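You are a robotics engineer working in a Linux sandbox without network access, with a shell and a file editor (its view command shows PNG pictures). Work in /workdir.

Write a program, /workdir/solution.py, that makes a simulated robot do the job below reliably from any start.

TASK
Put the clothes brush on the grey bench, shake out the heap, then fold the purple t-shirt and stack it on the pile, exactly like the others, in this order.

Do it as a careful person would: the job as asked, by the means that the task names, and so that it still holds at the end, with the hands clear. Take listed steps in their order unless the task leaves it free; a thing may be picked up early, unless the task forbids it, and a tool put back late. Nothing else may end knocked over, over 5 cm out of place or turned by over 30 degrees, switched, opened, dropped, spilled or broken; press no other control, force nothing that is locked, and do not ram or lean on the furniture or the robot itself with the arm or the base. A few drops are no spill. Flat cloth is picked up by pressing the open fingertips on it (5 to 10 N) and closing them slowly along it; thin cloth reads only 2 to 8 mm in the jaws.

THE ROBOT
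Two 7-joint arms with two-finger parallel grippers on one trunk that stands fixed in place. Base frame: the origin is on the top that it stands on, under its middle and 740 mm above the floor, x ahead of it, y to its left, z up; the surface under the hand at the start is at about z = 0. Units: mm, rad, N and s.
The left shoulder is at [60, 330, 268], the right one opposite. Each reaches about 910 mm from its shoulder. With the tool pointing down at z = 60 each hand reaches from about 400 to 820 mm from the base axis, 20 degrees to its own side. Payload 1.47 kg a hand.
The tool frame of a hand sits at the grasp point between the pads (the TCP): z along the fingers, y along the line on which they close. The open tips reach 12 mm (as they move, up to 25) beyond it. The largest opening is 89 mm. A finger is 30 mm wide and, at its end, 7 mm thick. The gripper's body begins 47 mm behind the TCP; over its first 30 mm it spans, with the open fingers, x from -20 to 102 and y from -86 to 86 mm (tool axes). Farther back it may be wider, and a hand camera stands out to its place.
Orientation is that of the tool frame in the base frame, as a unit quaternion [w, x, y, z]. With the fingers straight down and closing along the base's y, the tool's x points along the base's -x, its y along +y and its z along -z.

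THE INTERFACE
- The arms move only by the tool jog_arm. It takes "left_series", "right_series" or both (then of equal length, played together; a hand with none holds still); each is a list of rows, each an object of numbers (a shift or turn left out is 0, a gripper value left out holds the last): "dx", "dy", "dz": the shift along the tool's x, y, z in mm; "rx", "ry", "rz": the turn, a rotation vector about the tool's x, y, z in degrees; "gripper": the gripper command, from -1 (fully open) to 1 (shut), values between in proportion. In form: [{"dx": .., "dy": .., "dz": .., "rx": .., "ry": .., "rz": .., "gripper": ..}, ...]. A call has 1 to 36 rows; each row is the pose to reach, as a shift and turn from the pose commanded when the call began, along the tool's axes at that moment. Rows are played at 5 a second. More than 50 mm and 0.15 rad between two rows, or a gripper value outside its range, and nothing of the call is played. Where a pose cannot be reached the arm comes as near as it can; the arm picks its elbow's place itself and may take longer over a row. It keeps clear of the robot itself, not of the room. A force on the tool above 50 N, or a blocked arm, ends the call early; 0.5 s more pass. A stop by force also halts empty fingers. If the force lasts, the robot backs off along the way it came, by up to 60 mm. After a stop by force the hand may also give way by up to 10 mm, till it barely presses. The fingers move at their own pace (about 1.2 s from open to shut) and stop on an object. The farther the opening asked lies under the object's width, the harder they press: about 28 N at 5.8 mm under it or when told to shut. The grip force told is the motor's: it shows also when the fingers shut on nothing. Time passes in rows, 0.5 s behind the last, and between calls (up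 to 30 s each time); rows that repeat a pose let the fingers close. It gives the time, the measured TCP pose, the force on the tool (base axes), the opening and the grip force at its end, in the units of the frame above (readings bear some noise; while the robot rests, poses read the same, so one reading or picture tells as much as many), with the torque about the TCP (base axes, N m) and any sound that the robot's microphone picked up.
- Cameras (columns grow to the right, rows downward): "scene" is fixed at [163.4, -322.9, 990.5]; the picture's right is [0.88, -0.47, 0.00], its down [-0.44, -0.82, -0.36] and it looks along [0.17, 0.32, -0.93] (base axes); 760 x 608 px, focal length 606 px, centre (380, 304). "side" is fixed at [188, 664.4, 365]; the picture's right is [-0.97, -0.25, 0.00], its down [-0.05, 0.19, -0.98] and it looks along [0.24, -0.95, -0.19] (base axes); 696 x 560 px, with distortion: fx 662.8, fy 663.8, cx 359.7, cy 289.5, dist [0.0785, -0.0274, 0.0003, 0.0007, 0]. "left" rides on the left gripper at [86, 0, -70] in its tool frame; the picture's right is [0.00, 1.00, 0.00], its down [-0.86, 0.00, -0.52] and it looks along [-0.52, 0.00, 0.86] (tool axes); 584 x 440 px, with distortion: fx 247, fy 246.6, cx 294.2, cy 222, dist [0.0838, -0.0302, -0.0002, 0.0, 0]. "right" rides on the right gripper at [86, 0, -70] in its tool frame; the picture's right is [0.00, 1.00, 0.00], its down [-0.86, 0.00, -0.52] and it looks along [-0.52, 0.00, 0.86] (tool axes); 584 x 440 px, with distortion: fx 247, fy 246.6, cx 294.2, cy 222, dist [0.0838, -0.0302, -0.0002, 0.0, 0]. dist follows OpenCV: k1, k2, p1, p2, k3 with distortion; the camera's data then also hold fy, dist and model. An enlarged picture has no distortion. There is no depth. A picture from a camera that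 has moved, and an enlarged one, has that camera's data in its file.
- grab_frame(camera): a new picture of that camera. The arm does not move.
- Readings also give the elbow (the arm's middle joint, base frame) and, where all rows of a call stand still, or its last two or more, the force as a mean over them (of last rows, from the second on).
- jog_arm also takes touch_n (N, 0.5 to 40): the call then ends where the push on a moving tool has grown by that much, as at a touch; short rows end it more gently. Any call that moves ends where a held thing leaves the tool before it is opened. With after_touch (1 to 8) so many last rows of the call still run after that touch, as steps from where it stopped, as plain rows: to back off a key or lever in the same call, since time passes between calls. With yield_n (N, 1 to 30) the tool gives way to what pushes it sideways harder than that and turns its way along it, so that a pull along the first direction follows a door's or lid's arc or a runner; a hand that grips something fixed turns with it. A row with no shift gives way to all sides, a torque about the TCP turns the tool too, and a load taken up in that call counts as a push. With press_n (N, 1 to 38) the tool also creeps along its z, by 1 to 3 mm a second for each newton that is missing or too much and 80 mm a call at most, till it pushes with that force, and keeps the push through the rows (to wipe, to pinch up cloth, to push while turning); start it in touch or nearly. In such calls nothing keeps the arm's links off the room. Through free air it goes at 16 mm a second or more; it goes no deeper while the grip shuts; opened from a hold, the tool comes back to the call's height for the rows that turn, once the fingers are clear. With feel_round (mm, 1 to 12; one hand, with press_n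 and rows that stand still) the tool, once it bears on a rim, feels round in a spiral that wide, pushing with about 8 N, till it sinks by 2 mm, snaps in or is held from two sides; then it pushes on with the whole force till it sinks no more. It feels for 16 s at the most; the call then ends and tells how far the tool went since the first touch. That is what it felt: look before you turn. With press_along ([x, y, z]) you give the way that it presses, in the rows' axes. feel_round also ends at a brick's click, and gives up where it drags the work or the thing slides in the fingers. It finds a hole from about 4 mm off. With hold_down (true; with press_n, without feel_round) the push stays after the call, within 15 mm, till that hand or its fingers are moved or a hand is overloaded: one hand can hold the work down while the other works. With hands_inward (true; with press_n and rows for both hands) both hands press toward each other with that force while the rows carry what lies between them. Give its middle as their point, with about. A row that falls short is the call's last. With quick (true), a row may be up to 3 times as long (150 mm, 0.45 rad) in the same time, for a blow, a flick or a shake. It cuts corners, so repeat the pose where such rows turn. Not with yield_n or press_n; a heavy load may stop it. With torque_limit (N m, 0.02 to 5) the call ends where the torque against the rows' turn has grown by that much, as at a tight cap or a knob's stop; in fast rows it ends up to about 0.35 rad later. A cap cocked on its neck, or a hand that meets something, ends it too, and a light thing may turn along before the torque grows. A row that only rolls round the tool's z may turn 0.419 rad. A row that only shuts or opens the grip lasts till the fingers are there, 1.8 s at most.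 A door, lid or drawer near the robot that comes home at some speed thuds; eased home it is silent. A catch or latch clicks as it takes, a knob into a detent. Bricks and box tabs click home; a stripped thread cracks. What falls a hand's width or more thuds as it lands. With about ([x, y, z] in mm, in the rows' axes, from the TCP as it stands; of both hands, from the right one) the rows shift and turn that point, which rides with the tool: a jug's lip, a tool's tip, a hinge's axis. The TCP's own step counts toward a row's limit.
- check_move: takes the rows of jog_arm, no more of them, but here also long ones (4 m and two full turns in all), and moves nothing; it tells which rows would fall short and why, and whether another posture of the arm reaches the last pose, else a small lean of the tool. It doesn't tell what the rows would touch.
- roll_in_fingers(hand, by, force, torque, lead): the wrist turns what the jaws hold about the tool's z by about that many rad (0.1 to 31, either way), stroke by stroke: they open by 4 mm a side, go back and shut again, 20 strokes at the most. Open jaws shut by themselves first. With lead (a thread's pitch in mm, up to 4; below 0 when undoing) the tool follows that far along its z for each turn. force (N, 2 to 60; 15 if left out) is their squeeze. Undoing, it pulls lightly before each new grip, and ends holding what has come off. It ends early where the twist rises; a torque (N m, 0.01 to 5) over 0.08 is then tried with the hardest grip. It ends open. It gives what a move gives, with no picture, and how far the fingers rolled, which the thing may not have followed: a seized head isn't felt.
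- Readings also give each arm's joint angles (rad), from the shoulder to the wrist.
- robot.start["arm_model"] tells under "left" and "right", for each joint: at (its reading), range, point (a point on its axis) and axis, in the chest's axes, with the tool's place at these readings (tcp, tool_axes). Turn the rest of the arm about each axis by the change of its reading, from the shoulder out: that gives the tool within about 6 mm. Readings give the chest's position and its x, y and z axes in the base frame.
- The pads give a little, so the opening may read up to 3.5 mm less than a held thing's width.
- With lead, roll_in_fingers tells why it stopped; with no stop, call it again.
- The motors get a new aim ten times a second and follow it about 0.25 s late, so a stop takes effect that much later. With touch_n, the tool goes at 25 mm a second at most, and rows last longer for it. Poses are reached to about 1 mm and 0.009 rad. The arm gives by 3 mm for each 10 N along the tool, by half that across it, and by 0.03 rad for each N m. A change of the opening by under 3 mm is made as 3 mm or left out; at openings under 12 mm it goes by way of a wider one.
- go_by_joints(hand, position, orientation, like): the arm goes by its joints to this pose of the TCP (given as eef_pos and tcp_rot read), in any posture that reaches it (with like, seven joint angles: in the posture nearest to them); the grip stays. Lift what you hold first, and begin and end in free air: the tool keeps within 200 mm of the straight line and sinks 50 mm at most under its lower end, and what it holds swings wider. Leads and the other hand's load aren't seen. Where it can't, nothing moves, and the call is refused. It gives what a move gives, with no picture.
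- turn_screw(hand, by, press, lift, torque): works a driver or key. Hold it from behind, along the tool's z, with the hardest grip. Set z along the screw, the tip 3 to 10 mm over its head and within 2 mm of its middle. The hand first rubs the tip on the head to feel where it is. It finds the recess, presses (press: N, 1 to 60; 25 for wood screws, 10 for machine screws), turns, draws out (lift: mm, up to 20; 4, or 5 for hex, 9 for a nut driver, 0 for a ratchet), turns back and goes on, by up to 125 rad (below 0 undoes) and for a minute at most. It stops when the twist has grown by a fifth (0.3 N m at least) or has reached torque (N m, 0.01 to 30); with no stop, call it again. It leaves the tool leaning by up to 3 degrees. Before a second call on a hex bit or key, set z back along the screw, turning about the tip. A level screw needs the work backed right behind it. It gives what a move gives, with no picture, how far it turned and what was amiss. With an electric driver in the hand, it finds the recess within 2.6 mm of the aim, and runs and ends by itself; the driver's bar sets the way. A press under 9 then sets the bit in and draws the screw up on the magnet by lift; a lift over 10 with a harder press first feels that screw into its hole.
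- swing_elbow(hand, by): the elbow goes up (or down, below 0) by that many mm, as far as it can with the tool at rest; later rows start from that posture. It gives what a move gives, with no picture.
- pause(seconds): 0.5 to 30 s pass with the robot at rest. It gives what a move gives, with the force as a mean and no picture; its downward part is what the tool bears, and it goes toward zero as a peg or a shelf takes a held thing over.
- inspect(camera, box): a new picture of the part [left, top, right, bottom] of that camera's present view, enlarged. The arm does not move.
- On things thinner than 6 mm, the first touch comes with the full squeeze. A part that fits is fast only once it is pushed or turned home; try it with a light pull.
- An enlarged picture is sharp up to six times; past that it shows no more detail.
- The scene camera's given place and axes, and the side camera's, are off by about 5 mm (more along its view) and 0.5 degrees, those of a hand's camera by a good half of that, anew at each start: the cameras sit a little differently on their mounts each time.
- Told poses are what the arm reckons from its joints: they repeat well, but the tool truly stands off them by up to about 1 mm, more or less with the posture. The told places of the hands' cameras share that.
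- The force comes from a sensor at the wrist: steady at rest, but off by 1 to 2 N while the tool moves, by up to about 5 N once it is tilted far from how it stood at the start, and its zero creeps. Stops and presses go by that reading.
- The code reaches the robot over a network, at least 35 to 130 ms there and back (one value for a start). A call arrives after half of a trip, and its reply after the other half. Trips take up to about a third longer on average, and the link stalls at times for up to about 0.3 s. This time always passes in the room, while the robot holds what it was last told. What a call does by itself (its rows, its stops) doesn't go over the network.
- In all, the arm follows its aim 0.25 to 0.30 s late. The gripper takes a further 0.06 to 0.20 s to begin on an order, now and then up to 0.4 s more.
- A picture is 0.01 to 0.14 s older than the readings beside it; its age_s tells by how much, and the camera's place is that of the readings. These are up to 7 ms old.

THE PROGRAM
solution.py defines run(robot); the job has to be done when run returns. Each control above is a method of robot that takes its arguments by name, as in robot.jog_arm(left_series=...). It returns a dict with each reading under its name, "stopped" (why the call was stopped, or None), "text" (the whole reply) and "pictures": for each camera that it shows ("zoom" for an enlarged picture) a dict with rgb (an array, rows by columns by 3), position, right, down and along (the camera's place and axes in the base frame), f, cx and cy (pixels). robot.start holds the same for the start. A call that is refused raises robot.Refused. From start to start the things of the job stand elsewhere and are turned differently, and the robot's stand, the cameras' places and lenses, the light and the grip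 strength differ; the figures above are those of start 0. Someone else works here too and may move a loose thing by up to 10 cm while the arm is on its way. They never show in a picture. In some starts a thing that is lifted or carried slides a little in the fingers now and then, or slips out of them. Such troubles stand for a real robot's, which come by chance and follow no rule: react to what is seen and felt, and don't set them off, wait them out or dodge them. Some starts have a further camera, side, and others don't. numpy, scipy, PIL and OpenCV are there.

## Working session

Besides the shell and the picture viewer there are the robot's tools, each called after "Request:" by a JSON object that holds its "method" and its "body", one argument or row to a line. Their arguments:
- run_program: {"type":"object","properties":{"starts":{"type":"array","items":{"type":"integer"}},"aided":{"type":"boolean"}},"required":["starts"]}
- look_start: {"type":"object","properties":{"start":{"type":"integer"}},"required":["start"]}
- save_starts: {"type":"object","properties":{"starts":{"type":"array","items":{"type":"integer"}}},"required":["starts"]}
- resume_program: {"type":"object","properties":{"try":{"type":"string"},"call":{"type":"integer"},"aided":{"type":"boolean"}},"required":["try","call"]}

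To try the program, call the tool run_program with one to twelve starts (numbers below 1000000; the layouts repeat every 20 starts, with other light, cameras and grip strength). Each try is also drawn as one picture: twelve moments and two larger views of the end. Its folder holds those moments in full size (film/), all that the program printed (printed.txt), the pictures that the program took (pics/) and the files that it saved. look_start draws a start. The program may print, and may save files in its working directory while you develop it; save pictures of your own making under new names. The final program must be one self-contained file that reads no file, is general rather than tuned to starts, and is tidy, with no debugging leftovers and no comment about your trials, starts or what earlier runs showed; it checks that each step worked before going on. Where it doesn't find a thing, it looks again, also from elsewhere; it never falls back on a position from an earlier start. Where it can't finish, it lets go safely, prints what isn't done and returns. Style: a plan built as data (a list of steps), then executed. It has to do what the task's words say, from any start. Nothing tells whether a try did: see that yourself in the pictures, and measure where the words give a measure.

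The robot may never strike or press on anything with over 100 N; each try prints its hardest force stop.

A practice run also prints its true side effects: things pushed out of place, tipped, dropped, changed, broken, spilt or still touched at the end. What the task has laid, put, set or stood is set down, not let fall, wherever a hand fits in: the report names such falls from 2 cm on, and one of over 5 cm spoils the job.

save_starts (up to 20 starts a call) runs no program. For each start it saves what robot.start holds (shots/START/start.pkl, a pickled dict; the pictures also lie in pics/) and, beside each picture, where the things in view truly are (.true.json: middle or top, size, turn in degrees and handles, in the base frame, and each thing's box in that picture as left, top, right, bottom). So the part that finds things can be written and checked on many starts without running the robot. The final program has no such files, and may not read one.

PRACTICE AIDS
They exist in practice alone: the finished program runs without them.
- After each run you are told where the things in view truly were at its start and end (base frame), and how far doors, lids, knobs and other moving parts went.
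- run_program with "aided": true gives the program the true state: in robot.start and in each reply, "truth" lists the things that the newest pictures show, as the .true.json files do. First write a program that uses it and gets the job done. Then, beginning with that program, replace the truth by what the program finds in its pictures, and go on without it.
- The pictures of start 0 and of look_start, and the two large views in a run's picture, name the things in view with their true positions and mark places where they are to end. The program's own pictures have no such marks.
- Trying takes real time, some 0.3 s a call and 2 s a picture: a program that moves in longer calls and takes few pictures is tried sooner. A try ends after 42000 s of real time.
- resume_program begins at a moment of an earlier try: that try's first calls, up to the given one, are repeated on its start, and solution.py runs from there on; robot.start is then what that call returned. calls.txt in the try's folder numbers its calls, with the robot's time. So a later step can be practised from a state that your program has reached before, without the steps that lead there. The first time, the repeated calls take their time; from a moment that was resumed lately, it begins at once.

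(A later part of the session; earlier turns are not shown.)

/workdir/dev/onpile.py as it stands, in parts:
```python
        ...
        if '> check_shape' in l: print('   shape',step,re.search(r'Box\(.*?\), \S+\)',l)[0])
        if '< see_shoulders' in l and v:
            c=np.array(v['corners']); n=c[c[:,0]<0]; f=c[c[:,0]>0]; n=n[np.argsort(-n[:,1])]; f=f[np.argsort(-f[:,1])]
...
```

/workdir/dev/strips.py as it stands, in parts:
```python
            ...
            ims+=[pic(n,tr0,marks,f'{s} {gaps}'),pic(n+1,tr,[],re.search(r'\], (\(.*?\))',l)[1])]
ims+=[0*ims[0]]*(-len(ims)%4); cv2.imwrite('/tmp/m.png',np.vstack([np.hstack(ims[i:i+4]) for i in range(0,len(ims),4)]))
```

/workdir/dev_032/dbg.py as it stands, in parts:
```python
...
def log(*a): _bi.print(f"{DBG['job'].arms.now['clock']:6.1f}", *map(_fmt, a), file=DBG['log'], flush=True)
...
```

Request:
{"method": "run_program", "body": {
  "starts": [121,122,123,124,125,131,132,133,134,135,136,137],
  "aided": true
}}

```text
start 121: the program ran to its end; ended at 622 s after 319 calls; force stops 0; side effects: none; picture: runs/032_start121/film.png
truly, at the start (base frame, mm): clothes brush middle [396.0, -383.0, 59.0], turned -11.0 degrees; grey bench top [345.0, -253.0, 0.0], turned -90.0 degrees; purple t-shirt middle [353.0, -65.0, 44.0], its own corners (two of the hem, then the upper outer ends) [[447.0, -58.0, 3.0], [343.0, -84.0, 2.0], [434.0, 59.0, 12.0], [422.0, -125.0, 1.0]], the middle of its top edge [244.0, -34.0, 4.0], 12% lying open; laundry tray middle [401.0, 203.0, 25.0], turned 177.0 degrees; folded pink t-shirt middle [409.0, -484.0, 34.0], turned -94.0 degrees; folded grey t-shirt middle [426.0, -486.0, 14.0], turned -97.0 degrees; shirt board middle [416.0, -480.0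, 3.0], turned -95.0 degrees
truly, at the end (base frame, mm): grey bench top [345.0, -253.0, 0.0], turned -90.0 degrees; purple t-shirt middle [391.0, -476.0, 56.0], its own corners (two of the hem, then the upper outer ends) [[514.0, -445.0, 52.0], [513.0, -524.0, 48.0], [409.0, -434.0, 76.0], [457.0, -404.0, 67.0]], the middle of its top edge [564.0, -489.0, 46.0], 28% lying open; folded pink t-shirt middle [410.0, -484.0, 34.0], turned -94.0 degrees; folded grey t-shirt middle [426.0, -486.0, 14.0], turned -97.0 degrees; shirt board middle [416.0, -480.0, 3.0], turned -96.0 degrees; orange cloth middle [357.0, -827.0, 20.0], its own corners [[300.0, -777.0, 1.0], [266.0, -842.0, 8.0], [453.0, -858.0, 1.0], [405.0, -735.0, 1.0]], 23% lying open
done: look over the bench
done: put the brush on the bench
done: make room
done: shake out the heap
done: spread the shirt
done: fold the first side
done: fold the second side
done: tidy the folded sides
done: take the hem
done: fold the hem over
done: check the folded shirt
done: take the folded shirt
done: stack it on the pile
done: unroll the collar
done: smooth the shoulders
done: check the pile
done: put the tray back
done: clear the hands

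start 122: the program ran to its end; ended at 896 s after 499 calls; force stops 0; side effects: tee is still touched; picture: runs/032_start122/film.png
truly, at the start (base frame, mm): clothes brush middle [362.0, -379.0, 59.0], turned 10.0 degrees; grey bench top [345.0, -203.0, 0.0], turned -90.0 degrees; purple t-shirt middle [353.0, -15.0, 44.0], its own corners (two of the hem, then the upper outer ends) [[447.0, -8.0, 3.0], [343.0, -34.0, 2.0], [434.0, 109.0, 12.0], [422.0, -75.0, 1.0]], the middle of its top edge [244.0, 16.0, 4.0], 12% lying open; folded pink t-shirt middle [412.0, -468.0, 34.0], turned -73.0 degrees; folded grey t-shirt middle [423.0, -459.0, 14.0], turned -76.0 degrees; shirt board middle [417.0, -462.0, 3.0], turned -74.0 degrees; laundry tray middle [402.0, 306.0, 25.0], turned -153.0 degrees
truly, at the end (base frame, mm): clothes brush middle [593.0, -675.0, 15.0], turned 0.0 degrees; grey bench top [345.0, -203.0, 0.0], turned -90.0 degrees; purple t-shirt middle [256.0, 171.0, 426.0], its own corners (two of the hem, then the upper outer ends) [[305.0, 420.0, 503.0], [299.0, 453.0, 585.0], [271.0, 253.0, 92.0], [279.0, -139.0, 584.0]], the middle of its top edge [254.0, -53.0, 300.0], 16% lying open
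done: look over the bench
done: put the brush on the bench
done: make room
done: shake out the heap
could not spread the shirt: no corners of the shirt can be made out that would bring its hem to the right
done: shake out the heap
done: spread the shirt
done: fold the first side
done: fold the second side
done: tidy the folded sides
done: take the hem
done: fold the hem over
done: check the folded shirt
done: take the folded shirt
done: stack it on the pile
done: unroll the collar
done: smooth the shoulders
could not check the pile: the folded shirt measures 362 by 311 mm
done: unroll the collar
done: smooth the shoulders
could not check the pile: the folded shirt measures 365 by 312 mm
limit

start 123: the program ran to its end; ended at 587 s after 316 calls; force stops 0; side effects: none; picture: runs/032_start123/film.png
truly, at the start (base frame, mm): clothes brush middle [324.0, -326.0, 59.0], turned -2.0 degrees; grey bench top [295.0, -153.0, 0.0], turned -90.0 degrees; purple t-shirt middle [302.0, 59.0, 54.0], its own corners (two of the hem, then the upper outer ends) [[384.0, 20.0, 2.0], [360.0, 38.0, 2.0], [390.0, 107.0, 26.0], [379.0, 100.0, 1.0]], the middle of its top edge [273.0, 68.0, 87.0], 10% lying open; laundry tray middle [343.0, 330.0, 25.0], turned 168.0 degrees; folded pink t-shirt middle [354.0, -423.0, 34.0], turned -85.0 degrees; folded grey t-shirt middle [369.0, -413.0, 14.0], turned -88.0 degrees; shirt board middle [360.0, -419.0, 3.0], turned -86.0 degrees
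truly, at the end (base frame, mm): clothes brush middle [492.0, -652.0, 15.0], turned 0.0 degrees; grey bench top [295.0, -153.0, 0.0], turned -90.0 degrees; purple t-shirt middle [331.0, -415.0, 59.0], its own corners (two of the hem, then the upper outer ends) [[438.0, -345.0, 57.0], [429.0, -445.0, 58.0], [370.0, -355.0, 61.0], [375.0, -421.0, 55.0]], the middle of its top edge [517.0, -395.0, 46.0], 26% lying open; folded pink t-shirt middle [354.0, -423.0, 34.0], turned -85.0 degrees; folded grey t-shirt middle [369.0, -413.0, 14.0], turned -88.0 degrees; orange cloth middle [307.0, -727.0, 20.0], its own corners [[250.0, -677.0, 1.0], [216.0, -742.0, 8.0], [403.0, -758.0, 1.0], [355.0, -635.0, 1.0]], 23% lying open; shirt board middle [360.0, -419.0, 3.0], turned -86.0 degrees; laundry tray middle [342.0, 339.0, 25.0], turned 167.0 degrees
done: look over the bench
done: put the brush on the bench
done: make room
done: shake out the heap
done: spread the shirt
done: fold the first side
done: fold the second side
done: tidy the folded sides
done: take the hem
done: fold the hem over
done: check the folded shirt
done: take the folded shirt
done: stack it on the pile
done: unroll the collar
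done: smooth the shoulders
done: check the pile
could not put the tray back: what was held slipped out of the fingers
done: put the tray back
done: clear the hands

start 124: the program ran to its end; ended at 891 s after 482 calls; force stops 0; side effects: tee is still touched; picture: runs/032_start124/film.png
truly, at the start (base frame, mm): clothes brush middle [336.0, 6.0, 59.0], turned 4.0 degrees; grey bench top [295.0, 147.0, 0.0], turned -90.0 degrees; purple t-shirt middle [287.0, 356.0, 54.0], its own corners (two of the hem, then the upper outer ends) [[205.0, 394.0, 2.0], [230.0, 377.0, 2.0], [199.0, 307.0, 26.0], [211.0, 314.0, 1.0]], the middle of its top edge [317.0, 346.0, 87.0], 10% lying open; folded pink t-shirt middle [376.0, -88.0, 34.0], turned -79.0 degrees; folded grey t-shirt middle [389.0, -74.0, 14.0], turned -81.0 degrees; shirt board middle [382.0, -83.0, 3.0], turned -80.0 degrees; laundry tray middle [181.0, 650.0, 25.0], turned -156.0 degrees
truly, at the end (base frame, mm): clothes brush middle [486.0, -318.0, 15.0], turned 0.0 degrees; grey bench top [295.0, 147.0, 0.0], turned -90.0 degrees; purple t-shirt middle [357.0, 402.0, 245.0], its own corners (two of the hem, then the upper outer ends) [[451.0, 418.0, 356.0], [383.0, 453.0, 285.0], [403.0, 370.0, 491.0], [331.0, 368.0, 1.0]], the middle of its top edge [326.0, 387.0, 201.0], 8% lying open; orange cloth middle [307.0, -427.0, 20.0], its own corners [[250.0, -377.0, 1.0], [216.0, -442.0, 8.0], [403.0, -458.0, 1.0], [355.0, -335.0, 1.0]], 23% lying open; folded pink t-shirt middle [376.0, -88.0, 34.0], turned -79.0 degrees
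done: look over the bench
done: put the brush on the bench
done: make room
could not shake out the heap: a hand does not get to its place
done: shake out the heap
could not spread the shirt: no corners of the shirt can be made out that would bring its hem to the right
done: shake out the heap
could not spread the shirt: no corners of the shirt can be made out that would bring its hem to the right
done: shake out the heap
done: spread the shirt
could not fold the first side: the shirt lies twisted
could not spread the shirt: the shirt lies twisted
could not shake out the heap: a hand does not get to its place
limit

start 125: the program ran to its end; ended at 533 s after 286 calls; force stops 0; side effects: none; picture: runs/032_start125/film.png
truly, at the start (base frame, mm): clothes brush middle [334.0, -23.0, 59.0], turned 14.0 degrees; grey bench top [295.0, 147.0, 0.0], turned -90.0 degrees; purple t-shirt middle [303.0, 358.0, 54.0], its own corners (two of the hem, then the upper outer ends) [[384.0, 320.0, 2.0], [360.0, 338.0, 2.0], [391.0, 407.0, 26.0], [379.0, 400.0, 1.0]], the middle of its top edge [273.0, 368.0, 88.0], 10% lying open; folded pink t-shirt middle [390.0, -108.0, 34.0], turned -69.0 degrees; folded grey t-shirt middle [400.0, -104.0, 14.0], turned -71.0 degrees; shirt board middle [395.0, -102.0, 3.0], turned -70.0 degrees; laundry tray middle [196.0, 655.0, 25.0], turned 177.0 degrees
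truly, at the end (base frame, mm): clothes brush middle [517.0, -334.0, 15.0], turned 0.0 degrees; grey bench top [295.0, 147.0, 0.0], turned -90.0 degrees; purple t-shirt middle [362.0, -94.0, 56.0], its own corners (two of the hem, then the upper outer ends) [[432.0, 19.0, 57.0], [487.0, -115.0, 55.0], [388.0, -28.0, 62.0], [408.0, 23.0, 57.0]], the middle of its top edge [541.0, -27.0, 46.0], 29% lying open; orange cloth middle [306.0, -427.0, 20.0], its own corners [[250.0, -377.0, 1.0], [215.0, -442.0, 8.0], [403.0, -459.0, 1.0], [354.0, -335.0, 1.0]], 23% lying open; laundry tray middle [195.0, 652.0, 25.0], turned 177.0 degrees; folded pink t-shirt middle [400.0, -81.0, 34.0], turned -67.0 degrees
done: look over the bench
done: put the brush on the bench
done: make room
done: shake out the heap
done: spread the shirt
done: fold the first side
done: fold the second side
done: tidy the folded sides
done: take the hem
done: fold the hem over
done: check the folded shirt
done: take the folded shirt
done: stack it on the pile
done: unroll the collar
done: smooth the shoulders
done: check the pile
done: put the tray back
done: clear the hands

start 131: the program ran to its end; ended at 874 s after 476 calls; force stops 0; side effects: tee is still touched; picture: runs/032_start131/film.png
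truly, at the start (base frame, mm): clothes brush middle [292.0, -1.0, 59.0], turned -3.0 degrees; grey bench top [295.0, 147.0, 0.0], turned -90.0 degrees; purple t-shirt middle [303.0, 334.0, 44.0], its own corners (two of the hem, then the upper outer ends) [[397.0, 342.0, 3.0], [293.0, 316.0, 2.0], [384.0, 459.0, 12.0], [372.0, 275.0, 1.0]], the middle of its top edge [194.0, 366.0, 4.0], 12% lying open; folded pink t-shirt middle [320.0, -99.0, 34.0], turned -86.0 degrees; folded grey t-shirt middle [335.0, -90.0, 14.0], turned -89.0 degrees; shirt board middle [326.0, -95.0, 3.0], turned -87.0 degrees; light switch rocker middle [685.0, 730.0, 453.0], turned to -7.0 degrees (shut -7.0, open 7.0); laundry tray middle [203.0, 674.0, 25.0], turned -171.0 degrees
truly, at the end (base frame, mm): clothes brush middle [505.0, -325.0, 15.0], turned 0.0 degrees; grey bench top [295.0, 147.0, 0.0], turned -90.0 degrees; purple t-shirt middle [276.0, 537.0, 135.0], its own corners (two of the hem, then the upper outer ends) [[241.0, 370.0, 2.0], [235.0, 429.0, 44.0], [354.0, 590.0, 356.0], [329.0, 483.0, 7.0]], the middle of its top edge [299.0, 524.0, 115.0], 11% lying open; orange cloth middle [306.0, -427.0, 20.0], its own corners [[250.0, -377.0, 1.0], [215.0, -442.0, 8.0], [403.0, -459.0, 1.0], [354.0, -335.0, 1.0]], 23% lying open; light switch rocker middle [685.0, 730.0, 453.0], turned to -7.0 degrees (shut -7.0, open 7.0); folded pink t-shirt middle [321.0, -99.0, 34.0], turned -86.0 degrees; folded grey t-shirt middle [336.0, -90.0, 14.0], turned -89.0 degrees; shirt board middle [327.0, -95.0, 3.0], turned -87.0 degrees
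truly, parts that move: light switch rocker turns from -7 (shut) to 7 (open) degrees: -7 at the start, -7 to -7 on the way, -7 at the end
done: look over the bench
done: put the brush on the bench
done: make room
done: shake out the heap
done: spread the shirt
done: fold the first side
done: fold the second side
done: tidy the folded sides
done: take the hem
done: fold the hem over
done: check the folded shirt
done: take the folded shirt
done: stack it on the pile
done: unroll the collar
could not smooth the shoulders: the shoulders do not come to lie even
done: unroll the collar
could not smooth the shoulders: the shirt does not lie face up on the pile
limit

start 132: the program ran to its end; ended at 677 s after 342 calls; force stops 0; side effects: none; picture: runs/032_start132/film.png
truly, at the start (base frame, mm): clothes brush middle [302.0, -482.0, 59.0], turned -1.0 degrees; grey bench top [295.0, -303.0, 0.0], turned -90.0 degrees; purple t-shirt middle [287.0, -70.0, 44.0], its own corners (two of the hem, then the upper outer ends) [[193.0, -78.0, 3.0], [297.0, -52.0, 2.0], [206.0, -195.0, 12.0], [218.0, -11.0, 1.0]], the middle of its top edge [396.0, -102.0, 4.0], 12% lying open; laundry tray middle [325.0, 215.0, 25.0], turned 166.0 degrees; orange cloth middle [306.0, -877.0, 20.0], its own corners [[250.0, -827.0, 1.0], [215.0, -892.0, 8.0], [403.0, -909.0, 1.0], [354.0, -785.0, 1.0]], 23% lying open; folded pink t-shirt middle [334.0, -578.0, 34.0], turned -84.0 degrees; folded grey t-shirt middle [349.0, -566.0, 14.0], turned -86.0 degrees; shirt board middle [340.0, -574.0, 3.0], turned -85.0 degrees
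truly, at the end (base frame, mm): clothes brush middle [502.0, -803.0, 15.0], turned 0.0 degrees; grey bench top [295.0, -303.0, 0.0], turned -90.0 degrees; purple t-shirt middle [318.0, -561.0, 57.0], its own corners (two of the hem, then the upper outer ends) [[438.0, -480.0, 57.0], [450.0, -620.0, 51.0], [344.0, -504.0, 73.0], [329.0, -565.0, 49.0]], the middle of its top edge [500.0, -533.0, 46.0], 28% lying open; folded pink t-shirt middle [334.0, -578.0, 34.0], turned -84.0 degrees; folded grey t-shirt middle [349.0, -566.0, 14.0], turned -86.0 degrees; shirt board middle [340.0, -574.0, 3.0], turned -85.0 degrees; orange cloth middle [306.0, -877.0, 20.0], its own corners [[250.0, -827.0, 1.0], [215.0, -892.0, 8.0], [403.0, -909.0, 1.0], [354.0, -785.0, 1.0]], 23% lying open
done: look over the bench
done: put the brush on the bench
done: make room
done: shake out the heap
could not spread the shirt: no corners of the shirt can be made out that would bring its hem to the right
done: shake out the heap
done: spread the shirt
done: fold the first side
done: fold the second side
done: tidy the folded sides
done: take the hem
done: fold the hem over
done: check the folded shirt
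done: take the folded shirt
done: stack it on the pile
done: unroll the collar
done: smooth the shoulders
done: check the pile
done: put the tray back
done: clear the hands

start 133: the program ran to its end; ended at 857 s after 444 calls; force stops 0; side effects: none; picture: runs/032_start133/film.png
truly, at the start (base frame, mm): clothes brush middle [331.0, -261.0, 59.0], turned 12.0 degrees; grey bench top [345.0, -103.0, 0.0], turned -90.0 degrees; purple t-shirt middle [353.0, 84.0, 44.0], its own corners (two of the hem, then the upper outer ends) [[447.0, 92.0, 3.0], [343.0, 66.0, 2.0], [434.0, 209.0, 12.0], [422.0, 25.0, 1.0]], the middle of its top edge [244.0, 116.0, 4.0], 12% lying open; laundry tray middle [367.0, 392.0, 25.0], turned -169.0 degrees; folded pink t-shirt middle [384.0, -348.0, 34.0], turned -71.0 degrees; folded grey t-shirt middle [395.0, -342.0, 14.0], turned -73.0 degrees; shirt board middle [389.0, -342.0, 3.0], turned -72.0 degrees
truly, at the end (base frame, mm): clothes brush middle [586.0, -545.0, 15.0], turned 0.0 degrees; grey bench top [345.0, -103.0, 0.0], turned -90.0 degrees; purple t-shirt middle [361.0, -342.0, 58.0], its own corners (two of the hem, then the upper outer ends) [[455.0, -234.0, 56.0], [473.0, -385.0, 60.0], [375.0, -271.0, 71.0], [390.0, -276.0, 64.0]], the middle of its top edge [519.0, -273.0, 46.0], 27% lying open; folded pink t-shirt middle [384.0, -348.0, 34.0], turned -71.0 degrees; folded grey t-shirt middle [395.0, -342.0, 14.0], turned -73.0 degrees; shirt board middle [389.0, -342.0, 3.0], turned -72.0 degrees
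done: look over the bench
done: put the brush on the bench
done: make room
done: shake out the heap
could not spread the shirt: no corners of the shirt can be made out that would bring its hem to the right
done: shake out the heap
could not spread the shirt: no corners of the shirt can be made out that would bring its hem to the right
done: shake out the heap
could not spread the shirt: no corners of the shirt can be made out that would bring its hem to the right
done: shake out the heap
done: spread the shirt
done: fold the first side
done: fold the second side
done: tidy the folded sides
done: take the hem
done: fold the hem over
done: check the folded shirt
done: take the folded shirt
done: stack it on the pile
done: unroll the collar
limit

start 134: the program ran to its end; ended at 615 s after 317 calls; force stops 0; side effects: none; picture: runs/032_start134/film.png
truly, at the start (base frame, mm): clothes brush middle [345.0, -404.0, 59.0], turned 9.0 degrees; grey bench top [295.0, -253.0, 0.0], turned -90.0 degrees; purple t-shirt middle [303.0, -66.0, 44.0], its own corners (two of the hem, then the upper outer ends) [[397.0, -58.0, 3.0], [293.0, -84.0, 2.0], [384.0, 59.0, 12.0], [372.0, -125.0, 1.0]], the middle of its top edge [194.0, -34.0, 4.0], 12% lying open; folded pink t-shirt middle [393.0, -494.0, 34.0], turned -74.0 degrees; folded grey t-shirt middle [404.0, -484.0, 14.0], turned -77.0 degrees; shirt board middle [398.0, -488.0, 3.0], turned -75.0 degrees; laundry tray middle [364.0, 312.0, 25.0], turned 175.0 degrees
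truly, at the end (base frame, mm): clothes brush middle [494.0, -722.0, 15.0], turned 0.0 degrees; grey bench top [295.0, -253.0, 0.0], turned -90.0 degrees; purple t-shirt middle [360.0, -496.0, 56.0], its own corners (two of the hem, then the upper outer ends) [[460.0, -415.0, 58.0], [489.0, -507.0, 51.0], [366.0, -437.0, 76.0], [371.0, -437.0, 70.0]], the middle of its top edge [533.0, -418.0, 46.0], 29% lying open; folded pink t-shirt middle [393.0, -494.0, 34.0], turned -74.0 degrees; folded grey t-shirt middle [404.0, -484.0, 14.0], turned -77.0 degrees; shirt board middle [398.0, -488.0, 3.0], turned -75.0 degrees; orange cloth middle [307.0, -827.0, 20.0], its own corners [[250.0, -777.0, 1.0], [216.0, -842.0, 8.0], [403.0, -858.0, 1.0], [355.0, -735.0, 1.0]], 23% lying open; laundry tray middle [362.0, 316.0, 25.0], turned 175.0 degrees
done: look over the bench
done: put the brush on the bench
done: make room
done: shake out the heap
done: spread the shirt
done: fold the first side
done: fold the second side
done: tidy the folded sides
done: take the hem
done: fold the hem over
done: check the folded shirt
done: take the folded shirt
done: stack it on the pile
done: unroll the collar
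done: smooth the shoulders
done: check the pile
done: put the tray back
done: clear the hands

start 135: the program ran to its end; ended at 949 s after 522 calls; force stops 0; side effects: tee is still touched; picture: runs/032_start135/film.png
truly, at the start (base frame, mm): clothes brush middle [309.0, -259.0, 59.0], turned 1.0 degrees; grey bench top [295.0, -103.0, 0.0], turned -90.0 degrees; purple t-shirt middle [303.0, 84.0, 44.0], its own corners (two of the hem, then the upper outer ends) [[397.0, 92.0, 3.0], [293.0, 66.0, 2.0], [384.0, 209.0, 12.0], [372.0, 25.0, 1.0]], the middle of its top edge [194.0, 116.0, 4.0], 12% lying open; folded pink t-shirt middle [345.0, -354.0, 34.0], turned -81.0 degrees; folded grey t-shirt middle [359.0, -339.0, 14.0], turned -84.0 degrees; shirt board middle [351.0, -349.0, 3.0], turned -83.0 degrees; laundry tray middle [418.0, 451.0, 25.0], turned -168.0 degrees
truly, at the end (base frame, mm): clothes brush middle [519.0, -570.0, 15.0], turned 0.0 degrees; grey bench top [295.0, -103.0, 0.0], turned -90.0 degrees; purple t-shirt middle [422.0, 251.0, 7.0], its own corners (two of the hem, then the upper outer ends) [[640.0, -63.0, 2.0], [225.0, -83.0, 7.0], [320.0, 397.0, 1.0], [656.0, 461.0, 2.0]], the middle of its top edge [403.0, 508.0, 2.0], 76% lying open; folded grey t-shirt middle [359.0, -339.0, 14.0], turned -84.0 degrees; shirt board middle [351.0, -350.0, 3.0], turned -83.0 degrees; folded pink t-shirt middle [346.0, -354.0, 34.0], turned -82.0 degrees
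done: look over the bench
could not put the brush on the bench: the fingers did not close on the thing
done: put the brush on the bench
done: make room
done: shake out the heap
done: spread the shirt
done: fold the first side
done: fold the second side
done: tidy the folded sides
done: take the hem
done: fold the hem over
done: check the folded shirt
done: take the folded shirt
done: stack it on the pile
done: unroll the collar
done: smooth the shoulders
could not check the pile: the folded shirt measures 336 by 301 mm
done: unroll the collar
done: smooth the shoulders
could not check the pile: the folded shirt measures 342 by 304 mm
done: shake out the heap
limit

start 136: the program ran to its end; ended at 824 s after 440 calls; force stops 0; side effects: none; picture: runs/032_start136/film.png
truly, at the start (base frame, mm): clothes brush middle [319.0, 25.0, 59.0], turned -18.0 degrees; grey bench top [295.0, 147.0, 0.0], turned -90.0 degrees; purple t-shirt middle [288.0, 356.0, 54.0], its own corners (two of the hem, then the upper outer ends) [[205.0, 394.0, 2.0], [230.0, 376.0, 2.0], [200.0, 307.0, 26.0], [211.0, 314.0, 1.0]], the middle of its top edge [317.0, 346.0, 87.0], 10% lying open; folded pink t-shirt middle [321.0, -76.0, 34.0], turned -101.0 degrees; folded grey t-shirt middle [337.0, -74.0, 14.0], turned -103.0 degrees; shirt board middle [328.0, -74.0, 3.0], turned -102.0 degrees; laundry tray middle [187.0, 622.0, 25.0], turned -175.0 degrees
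truly, at the end (base frame, mm): clothes brush middle [534.0, -328.0, 15.0], turned 45.0 degrees; grey bench top [295.0, 147.0, 0.0], turned -90.0 degrees; purple t-shirt middle [281.0, -70.0, 57.0], its own corners (two of the hem, then the upper outer ends) [[421.0, -8.0, 50.0], [375.0, -148.0, 53.0], [350.0, -20.0, 62.0], [375.0, -5.0, 55.0]], the middle of its top edge [465.0, -96.0, 46.0], 29% lying open; orange cloth middle [306.0, -427.0, 20.0], its own corners [[250.0, -377.0, 1.0], [215.0, -442.0, 8.0], [403.0, -459.0, 1.0], [354.0, -335.0, 1.0]], 23% lying open; laundry tray middle [187.0, 622.0, 25.0], turned -175.0 degrees; folded pink t-shirt middle [321.0, -76.0, 34.0], turned -101.0 degrees
done: look over the bench
done: put the brush on the bench
done: make room
done: shake out the heap
could not spread the shirt: no corners of the shirt can be made out that would bring its hem to the right
done: shake out the heap
could not spread the shirt: no corners of the shirt can be made out that would bring its hem to the right
done: shake out the heap
could not spread the shirt: no corners of the shirt can be made out that would bring its hem to the right
done: shake out the heap
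done: spread the shirt
done: fold the first side
done: fold the second side
done: tidy the folded sides
done: take the hem
done: fold the hem over
done: check the folded shirt
done: take the folded shirt
done: stack it on the pile
done: unroll the collar
done: smooth the shoulders
done: check the pile
done: put the tray back
done: clear the hands

start 137: the program ran to its end; ended at 649 s after 341 calls; force stops 0; side effects: clothes brush tipped; picture: runs/032_start137/film.png
truly, at the start (base frame, mm): clothes brush middle [401.0, -300.0, 59.0], turned -21.0 degrees; grey bench top [345.0, -153.0, 0.0], turned -90.0 degrees; purple t-shirt middle [353.0, 35.0, 44.0], its own corners (two of the hem, then the upper outer ends) [[447.0, 42.0, 3.0], [343.0, 16.0, 2.0], [434.0, 159.0, 12.0], [422.0, -25.0, 1.0]], the middle of its top edge [244.0, 66.0, 4.0], 12% lying open; laundry tray middle [409.0, 368.0, 25.0], turned 153.0 degrees; folded pink t-shirt middle [397.0, -402.0, 34.0], turned -104.0 degrees; folded grey t-shirt middle [412.0, -396.0, 14.0], turned -107.0 degrees; shirt board middle [404.0, -399.0, 3.0], turned -105.0 degrees
truly, at the end (base frame, mm): clothes brush middle [613.0, -659.0, 20.0], turned 46.0 degrees; grey bench top [345.0, -153.0, 0.0], turned -90.0 degrees; purple t-shirt middle [380.0, -374.0, 56.0], its own corners (two of the hem, then the upper outer ends) [[522.0, -337.0, 55.0], [487.0, -471.0, 48.0], [450.0, -323.0, 68.0], [428.0, -355.0, 61.0]], the middle of its top edge [554.0, -401.0, 46.0], 29% lying open; folded pink t-shirt middle [397.0, -402.0, 34.0], turned -104.0 degrees; orange cloth middle [357.0, -727.0, 20.0], its own corners [[300.0, -677.0, 1.0], [266.0, -742.0, 8.0], [453.0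, -758.0, 1.0], [405.0, -635.0, 1.0]], 23% lying open; folded grey t-shirt middle [412.0, -396.0, 14.0], turned -107.0 degrees; shirt board middle [404.0, -400.0, 3.0], turned -105.0 degrees; laundry tray middle [409.0, 363.0, 25.0], turned 154.0 degrees
done: look over the bench
done: put the brush on the bench
done: make room
done: shake out the heap
done: spread the shirt
done: fold the first side
done: fold the second side
done: tidy the folded sides
done: take the hem
done: fold the hem over
done: check the folded shirt
done: take the folded shirt
done: stack it on the pile
done: unroll the collar
done: smooth the shoulders
done: check the pile
could not put the tray back: what was held slipped out of the fingers
done: put the tray back
done: clear the hands
```

```bash
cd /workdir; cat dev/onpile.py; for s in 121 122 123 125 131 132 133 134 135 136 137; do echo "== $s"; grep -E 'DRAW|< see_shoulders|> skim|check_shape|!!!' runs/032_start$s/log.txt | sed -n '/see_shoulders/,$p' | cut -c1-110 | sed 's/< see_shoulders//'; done
```

```text
import sys,re,glob,ast,numpy as np
for d in sorted(glob.glob(f'/workdir/runs/{sys.argv[1]}_start*')):
    v=None; step=''; seen=set()
    for l in open(d+'/log.txt'):
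        if '=====' in l: step=l.split('=====')[1].split()[0]
        if 'TRUE {' in l: v=ast.literal_eval(re.sub(r'(\w+):',r'"\1":',l.split('TRUE ')[1]))
        if 'TRUE pink' in l: pink=l.split('pink')[1].strip()
        if '< touch_down' in l: print(d[-3:],'touch',l.split()[-1])
        if '> check_shape' in l: print('   shape',step,re.search(r'Box\(.*?\), \S+\)',l)[0])
        if '< see_shoulders' in l and v:
            c=np.array(v['corners']); n=c[c[:,0]<0]; f=c[c[:,0]>0]; n=n[np.argsort(-n[:,1])]; f=f[np.argsort(-f[:,1])]
            key=(round(n[:,0].mean()/2),round(v['neck'][0]/2))
            if key in seen: continue
            seen.add(key)
            print(f"   {step:6s} near {n.astype(int).tolist()} far {f.astype(int).tolist()} hem {np.array(v['own_corners'])[:2,0]} neck {v['neck']} top {v['top_z']}",re.sub(r'\.\d','',l.split('shoulders')[1].strip()),pink if len(seen)==1 else '')
== 121
 485.6  ([147.0, 1.9], {1: 114.7, -1: 112.6})
 485.6 > skim ([147.0, 1.9], -1) 
 493.9  ([147.6, 1.9], {1: 114.8, -1: 125.0})
 493.9 > skim ([147.6, 1.9], 1) 
 502.9  ([147.5, 2.2], {1: 144.6, -1: 151.8})
 506.1  ([147.9, 1.9], {1: 143.0, -1: 151.8})
 506.1 DRAW draw [113.0, 93.9] 1 28
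 521.9  ([161.7, 0.7], {1: 163.3, -1: 157.8})
 521.9 DRAW _draw_stroke [127.8, -91.3] -1 19.3
 535.0  ([168.8, -0.6], {1: 162.9, -1: 165.0})
 535.0 DRAW draw [132.9, 91.4] 1 14.8
 550.3  ([176.3, 1.4], {1: 174.9, -1: 164.4})
 550.3 DRAW _draw_along [134.4, -90.6] -1 16.1
 569.3  ([191.9, 0.4], {1: 174.9, -1: 179.8})
 569.3 > check_shape (Box([409.2, -482.2], (362.0, 291.3), -5.3), (370.0, 284.0), (26, 26), 15) 
== 122
 617.4  ([144.7, 10.1], {1: 101.7, -1: 101.5})
 617.4 > skim ([144.7, 10.1], -1) 
 626.3  ([144.8, 5.3], {1: 101.0, -1: 117.0})
 626.3 > skim ([144.8, 5.3], 1) 
 635.7  ([145.1, 4.4], {1: 121.7, -1: 142.0})
 635.7 > skim ([145.1, 4.4], 1) 
 645.6  ([145.1, 7.0], {1: 135.1, -1: 142.1})
 649.6  ([145.3, 6.9], {1: 134.6, -1: 141.8})
 649.6 DRAW draw [104.6, 98.9] 1 28
 669.2  ([164.0, 8.4], {1: 156.3, -1: 149.9})
 669.2 DRAW _draw_stroke [119.9, -83.6] -1 24.7
 682.8  ([169.6, 8.9], {1: 157.5, -1: 162.9})
 682.8 DRAW draw [127.5, 100.9] 1 17.9
 701.6  ([180.4, 9.6], {1: 168.4, -1: 163.2})
 701.6 DRAW _draw_along [133.2, -82.4] -1 15.4
 714.4  ([185.2, 9.6], {1: 169.5, -1: 168.4})
 714.4 > check_shape (Box([404.2, -456.6], (362.4, 311.3), 14.6), (370.0, 284.0), (26, 26), 15) 
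 714.4 !!!!! check the pile Trouble('the folded shirt measures 362 by 311 mm') 
 721.0  ([185.0, 9.5], {1: 168.3, -1: 168.0})
 721.0 > skim ([185.0, 9.5], -1) 
 731.5  ([184.6, 9.5], {1: 169.3, -1: 167.9})
 731.5 > skim ([184.6, 9.5], -1) 
 741.1  ([185.2, 9.5], {1: 169.2, -1: 167.9})
 741.1 > skim ([185.2, 9.5], -1) 
 751.0  ([185.0, 9.5], {1: 169.1, -1: 169.0})
 751.0 > skim ([185.0, 9.5], -1) 
 759.2  ([184.6, 10.0], {1: 168.7, -1: 168.3})
 759.2 > skim ([184.6, 10.0], -1) 
 769.1  ([184.7, 10.1], {1: 167.5, -1: 169.8})
 769.1 DRAW draw [137.5, 102.1] 1 12.4
 787.6  ([188.9, 8.6], {1: 176.9, -1: 170.7})
 787.6 > check_shape (Box([408.5, -455.6], (365.1, 312.1), 14.6), (370.0, 284.0), (26, 26), 15) 
 787.6 !!!!! check the pile Trouble('the folded shirt measures 365 by 312 mm') 
== 123
 464.9  ([133.9, 10.1], {1: 102.3, -1: 104.1})
 464.9 > skim ([133.9, 10.1], 1) 
 473.7  ([134.5, 10.0], {1: 144.4, -1: 147.5})
 477.0  ([134.5, 10.2], {1: 144.5, -1: 146.6})
 477.0 DRAW _draw_stroke [114.5, 102.2] 1 28
 489.7  ([140.1, 10.0], {1: 155.6, -1: 147.6})
 489.7 DRAW draw [117.6, -82.0] -1 28
 511.0  ([156.9, 9.8], {1: 157.9, -1: 173.7})
 511.0 DRAW _draw_along [127.9, 101.8] 1 24.2
 526.5  ([168.6, 10.6], {1: 169.0, -1: 175.5})
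 526.5 DRAW draw [139.0, 102.6] 1 14.9
 542.6  ([173.0, 11.2], {1: 178.7, -1: 182.7})
 542.6 > check_shape (Box([358.8, -412.6], (357.2, 283.6), 4.8), (370.0, 284.0), (26, 26), 15) 
 574.2 !!!!! put the tray back Trouble('what was held slipped out of the fingers') 
== 125
 456.3  ([136.9, 2.3], {1: 101.4, -1: 107.5})
 456.3 > skim ([136.9, 2.3], 1) 
 465.3  ([136.6, 2.4], {1: 145.0, -1: 144.9})
 468.4  ([137.0, 2.5], {1: 144.5, -1: 145.0})
 468.4 DRAW draw [114.5, 94.5] 1 25.8
 484.0  ([149.0, 3.0], {1: 161.6, -1: 149.5})
 484.0 DRAW _draw_along [119.5, -89.0] -1 21.2
 499.0  ([163.1, 1.2], {1: 164.7, -1: 168.6})
 499.0 > check_shape (Box([388.0, -91.1], (365.1, 288.4), 22.7), (370.0, 284.0), (26, 26), 15) 
== 131
 494.3  ([126.6, 1.5], {1: 98.1, -1: 108.3})
 494.3 > skim ([126.6, 1.5], 1) 
 503.0  ([129.5, 3.0], {1: 134.0, -1: 132.5})
 506.2  ([130.6, 3.4], {1: 133.4, -1: 133.3})
 506.2 DRAW _draw_along [103.3, -88.6] -1 28
 526.6  ([147.6, 3.1], {1: 138.3, -1: 154.1})
 526.6 DRAW draw [108.3, 95.1] 1 28
 546.1  ([154.0, 1.8], {1: 156.7, -1: 155.8})
 546.1 DRAW _draw_stroke [125.8, -90.2] -1 18.5
 557.8  ([162.9, 2.4], {1: 157.0, -1: 166.9})
 557.8 DRAW draw [127.0, 94.4] 1 18.8
 574.2  ([167.2, -1.1], {1: 125.1, -1: 170.1})
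 574.2 DRAW _draw_along [95.1, 90.9] 1 28
 594.0  ([182.2, 0.9], {1: 88.3, -1: 177.4})
 594.0 DRAW draw [58.3, 92.9] 1 28
 616.2  ([200.1, 2.6], {1: 91.9, -1: 179.9})
 616.2 DRAW _draw_stroke [61.9, 94.6] 1 28
 626.9 !!!!! smooth the shoulders Trouble('the shoulders do not come to lie even') 
 638.7  ([208.8, 5.1], {1: 93.7, -1: 179.5})
 638.7 > skim ([208.8, 5.1], 1) 
 650.3  ([209.0, 4.9], {1: 94.1, -1: 180.8})
 650.3 > skim ([209.0, 4.9], 1) 
 659.8  ([208.9, 4.9], {1: 94.4, -1: 181.8})
 659.8 > skim ([208.9, 4.9], 1) 
 670.0  ([208.5, 4.5], {1: 93.7, -1: 180.6})
 670.0 > skim ([208.5, 4.5], 1) 
 678.7  ([208.5, 4.9], {1: 93.7, -1: 179.6})
 678.7 > skim ([208.5, 4.9], 1) 
 687.2  ([208.2, 3.8], {1: 92.5, -1: 179.7})
 687.2 DRAW draw [62.5, 95.8] 1 28
 708.3 !!!!! smooth the shoulders Trouble('the shirt does not lie face up on the pile') 
== 132
 558.6  ([145.0, 8.1], {1: 123.5, -1: 117.8})
 558.6 > skim ([145.0, 8.1], -1) 
 567.0  ([158.2, 6.9], {1: 124.2, -1: 156.6})
 567.0 > skim ([158.2, 6.9], 1) 
 576.9  ([164.2, 5.8], {1: 151.1, -1: 162.7})
 580.9  ([164.3, 6.4], {1: 150.9, -1: 164.1})
 580.9 DRAW draw [120.9, 98.4] 1 28
 600.9  ([176.4, 8.6], {1: 164.9, -1: 165.6})
 600.9 DRAW _draw_stroke [134.9, 100.6] 1 17.7
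 614.2  ([180.1, 9.8], {1: 175.3, -1: 166.7})
 614.2 DRAW draw [136.7, -82.2] -1 16.4
 631.2  ([187.0, 9.4], {1: 186.1, -1: 183.7})
 631.2 > check_shape (Box([345.4, -564.6], (358.4, 287.0), 4.6), (370.0, 284.0), (26, 26), 15) 
== 133
 773.1  ([149.5, 12.5], {1: 119.9, -1: 105.4})
 773.1 > skim ([149.5, 12.5], -1) 
 781.6  ([149.8, 7.8], {1: 119.6, -1: 120.7})
 781.6 > skim ([149.8, 7.8], 1) 
 790.1  ([151.2, 7.5], {1: 139.0, -1: 146.0})
 793.5  ([151.2, 8.2], {1: 140.7, -1: 145.0})
 793.5 DRAW _draw_stroke [110.7, 100.2] 1 28
 807.8  ([156.5, 8.5], {1: 157.1, -1: 147.9})
 807.8 DRAW draw [117.9, -83.5] -1 26.5
 823.5  ([171.4, 7.2], {1: 156.5, -1: 169.3})
 823.5 DRAW _draw_along [126.5, 99.2] 1 23.6
 843.7  ([182.4, 9.9], {1: 165.8, -1: 169.4})
 843.7 DRAW draw [135.8, 101.9] 1 14.9
== 134
 511.4  ([140.8, 3.7], {1: 111.4, -1: 101.6})
 511.4 > skim ([140.8, 3.7], -1) 
 520.5  ([140.4, -0.9], {1: 114.2, -1: 140.4})
 520.5 > skim ([140.4, -0.9], 1) 
 529.2  ([144.5, 0.5], {1: 149.1, -1: 148.5})
 533.3  ([144.1, 0.4], {1: 148.6, -1: 149.4})
 533.3 DRAW draw [118.6, 92.4] 1 23.3
 548.0  ([159.7, 2.1], {1: 166.3, -1: 151.7})
 548.0 DRAW _draw_along [121.7, -89.9] -1 22.2
 563.4  ([169.2, 2.5], {1: 166.6, -1: 165.4})
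 563.4 > check_shape (Box([379.9, -494.4], (368.3, 285.5), 18.9), (370.0, 284.0), (26, 26), 15) 
== 135
 531.2  ([127.7, 9.1], {1: 110.8, -1: 123.8})
 531.2 > skim ([127.7, 9.1], 1) 
 540.0  ([130.6, 15.9], {1: 123.1, -1: 130.8})
 543.7  ([131.0, 15.0], {1: 123.4, -1: 129.8})
 543.7 DRAW _draw_stroke [93.4, 107.0] 1 28
 556.7  ([137.2, 12.3], {1: 134.6, -1: 133.3})
 556.7 DRAW draw [103.3, -79.7] -1 28
 571.0  ([147.8, 12.5], {1: 133.7, -1: 152.3})
 571.0 DRAW _draw_along [103.7, 104.5] 1 28
 589.0  ([162.7, 10.4], {1: 145.9, -1: 158.1})
 589.0 DRAW draw [115.9, 102.4] 1 28
 602.6  ([177.5, 10.5], {1: 155.3, -1: 162.2})
 602.6 DRAW _draw_stroke [125.3, 102.5] 1 28
 615.2  ([184.2, 10.8], {1: 158.4, -1: 163.2})
 615.2 DRAW draw [128.4, 102.8] 1 28
 631.8  ([207.5, 12.3], {1: 175.1, -1: 166.1})
 631.8 > check_shape (Box([360.2, -336.7], (335.6, 301.1), 12.8), (370.0, 284.0), (26, 26), 15) 
 631.8 !!!!! check the pile Trouble('the folded shirt measures 336 by 301 mm') 
 638.9  ([207.3, 12.7], {1: 174.5, -1: 165.5})
 638.9 > skim ([207.3, 12.7], -1) 
 649.3  ([207.1, 11.4], {1: 173.7, -1: 163.9})
 649.3 > skim ([207.1, 11.4], -1) 
 658.8  ([207.9, 12.0], {1: 174.8, -1: 164.1})
 658.8 > skim ([207.9, 12.0], -1) 
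 669.1  ([207.5, 12.0], {1: 174.3, -1: 166.1})
 669.1 > skim ([207.5, 12.0], -1) 
 678.1  ([207.0, 10.5], {1: 173.3, -1: 164.2})
 678.1 > skim ([207.0, 10.5], -1) 
 686.1  ([206.7, 12.3], {1: 174.1, -1: 166.2})
 686.1 DRAW _draw_along [136.2, -79.7] -1 20.8
 704.1  ([212.4, 11.1], {1: 175.2, -1: 179.9})
 704.1 DRAW draw [145.2, 103.1] 1 11.8
 723.6  ([216.1, 11.0], {1: 186.8, -1: 179.4})
 723.6 > check_shape (Box([367.9, -336.8], (342.2, 304.1), 13.4), (370.0, 284.0), (26, 26), 15) 
 723.6 !!!!! check the pile Trouble('the folded shirt measures 342 by 304 mm') 
== 136
 721.8  ([132.5, -4.7], {1: 98.9, -1: 140.2})
 721.8 > skim ([132.5, -4.7], 1) 
 732.6  ([133.6, -4.6], {1: 137.0, -1: 141.4})
 735.8  ([133.4, -4.7], {1: 136.7, -1: 141.9})
 735.8 DRAW _draw_along [106.7, 87.3] 1 28
 755.2  ([148.4, -3.8], {1: 146.1, -1: 147.3})
 755.2 DRAW draw [116.1, 88.2] 1 24.1
 775.7  ([155.5, -4.6], {1: 162.2, -1: 156.4})
 775.7 DRAW _draw_stroke [126.4, -96.6] -1 15.2
 788.5  ([161.3, -4.5], {1: 163.6, -1: 165.1})
 788.5 > check_shape (Box([302.0, -76.9], (365.3, 304.8), -11.2), (370.0, 284.0), (26, 26), 15) 
== 137
 503.0  ([155.1, 12.7], {1: 115.2, -1: 101.8})
 503.0 > skim ([155.1, 12.7], -1) 
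 514.2  ([155.7, 11.2], {1: 115.4, -1: 147.9})
 514.2 > skim ([155.7, 11.2], 1) 
 523.2  ([155.7, 11.0], {1: 152.4, -1: 146.5})
 526.4  ([155.7, 11.7], {1: 151.9, -1: 147.4})
 526.4 DRAW _draw_stroke [117.4, -80.3] -1 27.1
 540.2  ([159.9, 11.3], {1: 152.5, -1: 155.8})
 540.2 DRAW draw [122.5, 103.3] 1 22.7
 561.3  ([172.6, 12.4], {1: 168.1, -1: 164.2})
 561.3 DRAW _draw_along [134.2, -79.6] -1 13.8
 579.4  ([178.1, 12.4], {1: 168.8, -1: 168.3})
 579.4 > check_shape (Box([396.9, -388.3], (360.9, 288.3), -14.3), (370.0, 284.0), (26, 26), 15) 
 609.3 !!!!! put the tray back Trouble('what was held slipped out of the fingers') 
```

```bash
cd /workdir; ls -l --time-style=full-iso runs/032_start*/film.png | awk '{print $7, $9}'; printf 'def run(robot):\n    print(robot.start["clock"])\n' > solution.py
```

```text
00:00:00.000000000 runs/032_start121/film.png
00:00:00.000000000 runs/032_start122/film.png
00:00:00.000000000 runs/032_start123/film.png
00:00:00.000000000 runs/032_start124/film.png
00:00:00.000000000 runs/032_start125/film.png
00:00:00.000000000 runs/032_start131/film.png
00:00:00.000000000 runs/032_start132/film.png
00:00:00.000000000 runs/032_start133/film.png
00:00:00.000000000 runs/032_start134/film.png
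00:00:00.000000000 runs/032_start135/film.png
00:00:00.000000000 runs/032_start136/film.png
00:00:00.000000000 runs/032_start137/film.png
```

Request:
{"method": "resume_program", "body": {
  "try": "032_start121",
  "call": 1,
  "aided": true
}}

```text
start 121: the program ran to its end; ended at 4 s after 0 calls; force stops 0; side effects: none; picture: runs/033_start121/film.png
truly, at the start (base frame, mm): clothes brush middle [396.0, -383.0, 59.0], turned -11.0 degrees; grey bench top [345.0, -253.0, 0.0], turned -90.0 degrees; purple t-shirt middle [353.0, -65.0, 44.0], its own corners (two of the hem, then the upper outer ends) [[447.0, -58.0, 3.0], [343.0, -84.0, 2.0], [434.0, 59.0, 12.0], [422.0, -125.0, 1.0]], the middle of its top edge [244.0, -34.0, 4.0], 12% lying open; laundry tray middle [401.0, 203.0, 25.0], turned 177.0 degrees; folded pink t-shirt middle [409.0, -484.0, 34.0], turned -94.0 degrees; folded grey t-shirt middle [426.0, -486.0, 14.0], turned -97.0 degrees; shirt board middle [416.0, -480.0, 3.0], turned -95.0 degrees
truly, at the end (base frame, mm): clothes brush middle [396.0, -383.0, 59.0], turned -11.0 degrees; grey bench top [345.0, -253.0, 0.0], turned -90.0 degrees; purple t-shirt middle [353.0, -65.0, 44.0], its own corners (two of the hem, then the upper outer ends) [[447.0, -58.0, 3.0], [343.0, -84.0, 2.0], [434.0, 59.0, 12.0], [422.0, -125.0, 1.0]], the middle of its top edge [244.0, -34.0, 4.0], 12% lying open; laundry tray middle [401.0, 203.0, 25.0], turned 177.0 degrees; folded pink t-shirt middle [409.0, -484.0, 34.0], turned -94.0 degrees; folded grey t-shirt middle [426.0, -486.0, 14.0], turned -97.0 degrees; shirt board middle [416.0, -480.0, 3.0], turned -95.0 degrees
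3.6
```

```bash
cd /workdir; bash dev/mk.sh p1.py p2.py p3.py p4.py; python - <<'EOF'
import cv2,numpy as np,re
rows=[]
for s in (121,122,123,125,131):
    im=cv2.imread(f'runs/032_start{s}/seq.png'); n=im.shape[1]//400
    labs=[];cur='laid'
    for l in open(f'runs/032_start{s}/log.txt'):
        if 'DRAW' in l: cur=l.split()[2].replace('_draw_','')+' '+l.split()[-2]+' '+l.split()[-1]
        if '> skim' in l: cur='skim'
        if '< see_shoulders' in l: labs.append(cur); cur=''
    idx=[i for i,l in enumerate(labs) if l not in('skim','laid')][:5]
    t=[]
    for i in idx:
        a=im[:,i*400:(i+1)*400][10:390,50:350].copy(); cv2.putText(a,f'{s} {labs[i]}',(3,14),0,.5,(0,0,255),2); t.append(a)
    while len(t)<5: t.append(np.zeros_like(t[0]))
    rows.append(np.hstack(t))
cv2.imwrite('/tmp/m.png',np.vstack(rows))
EOF
```

```text
(no output)
```

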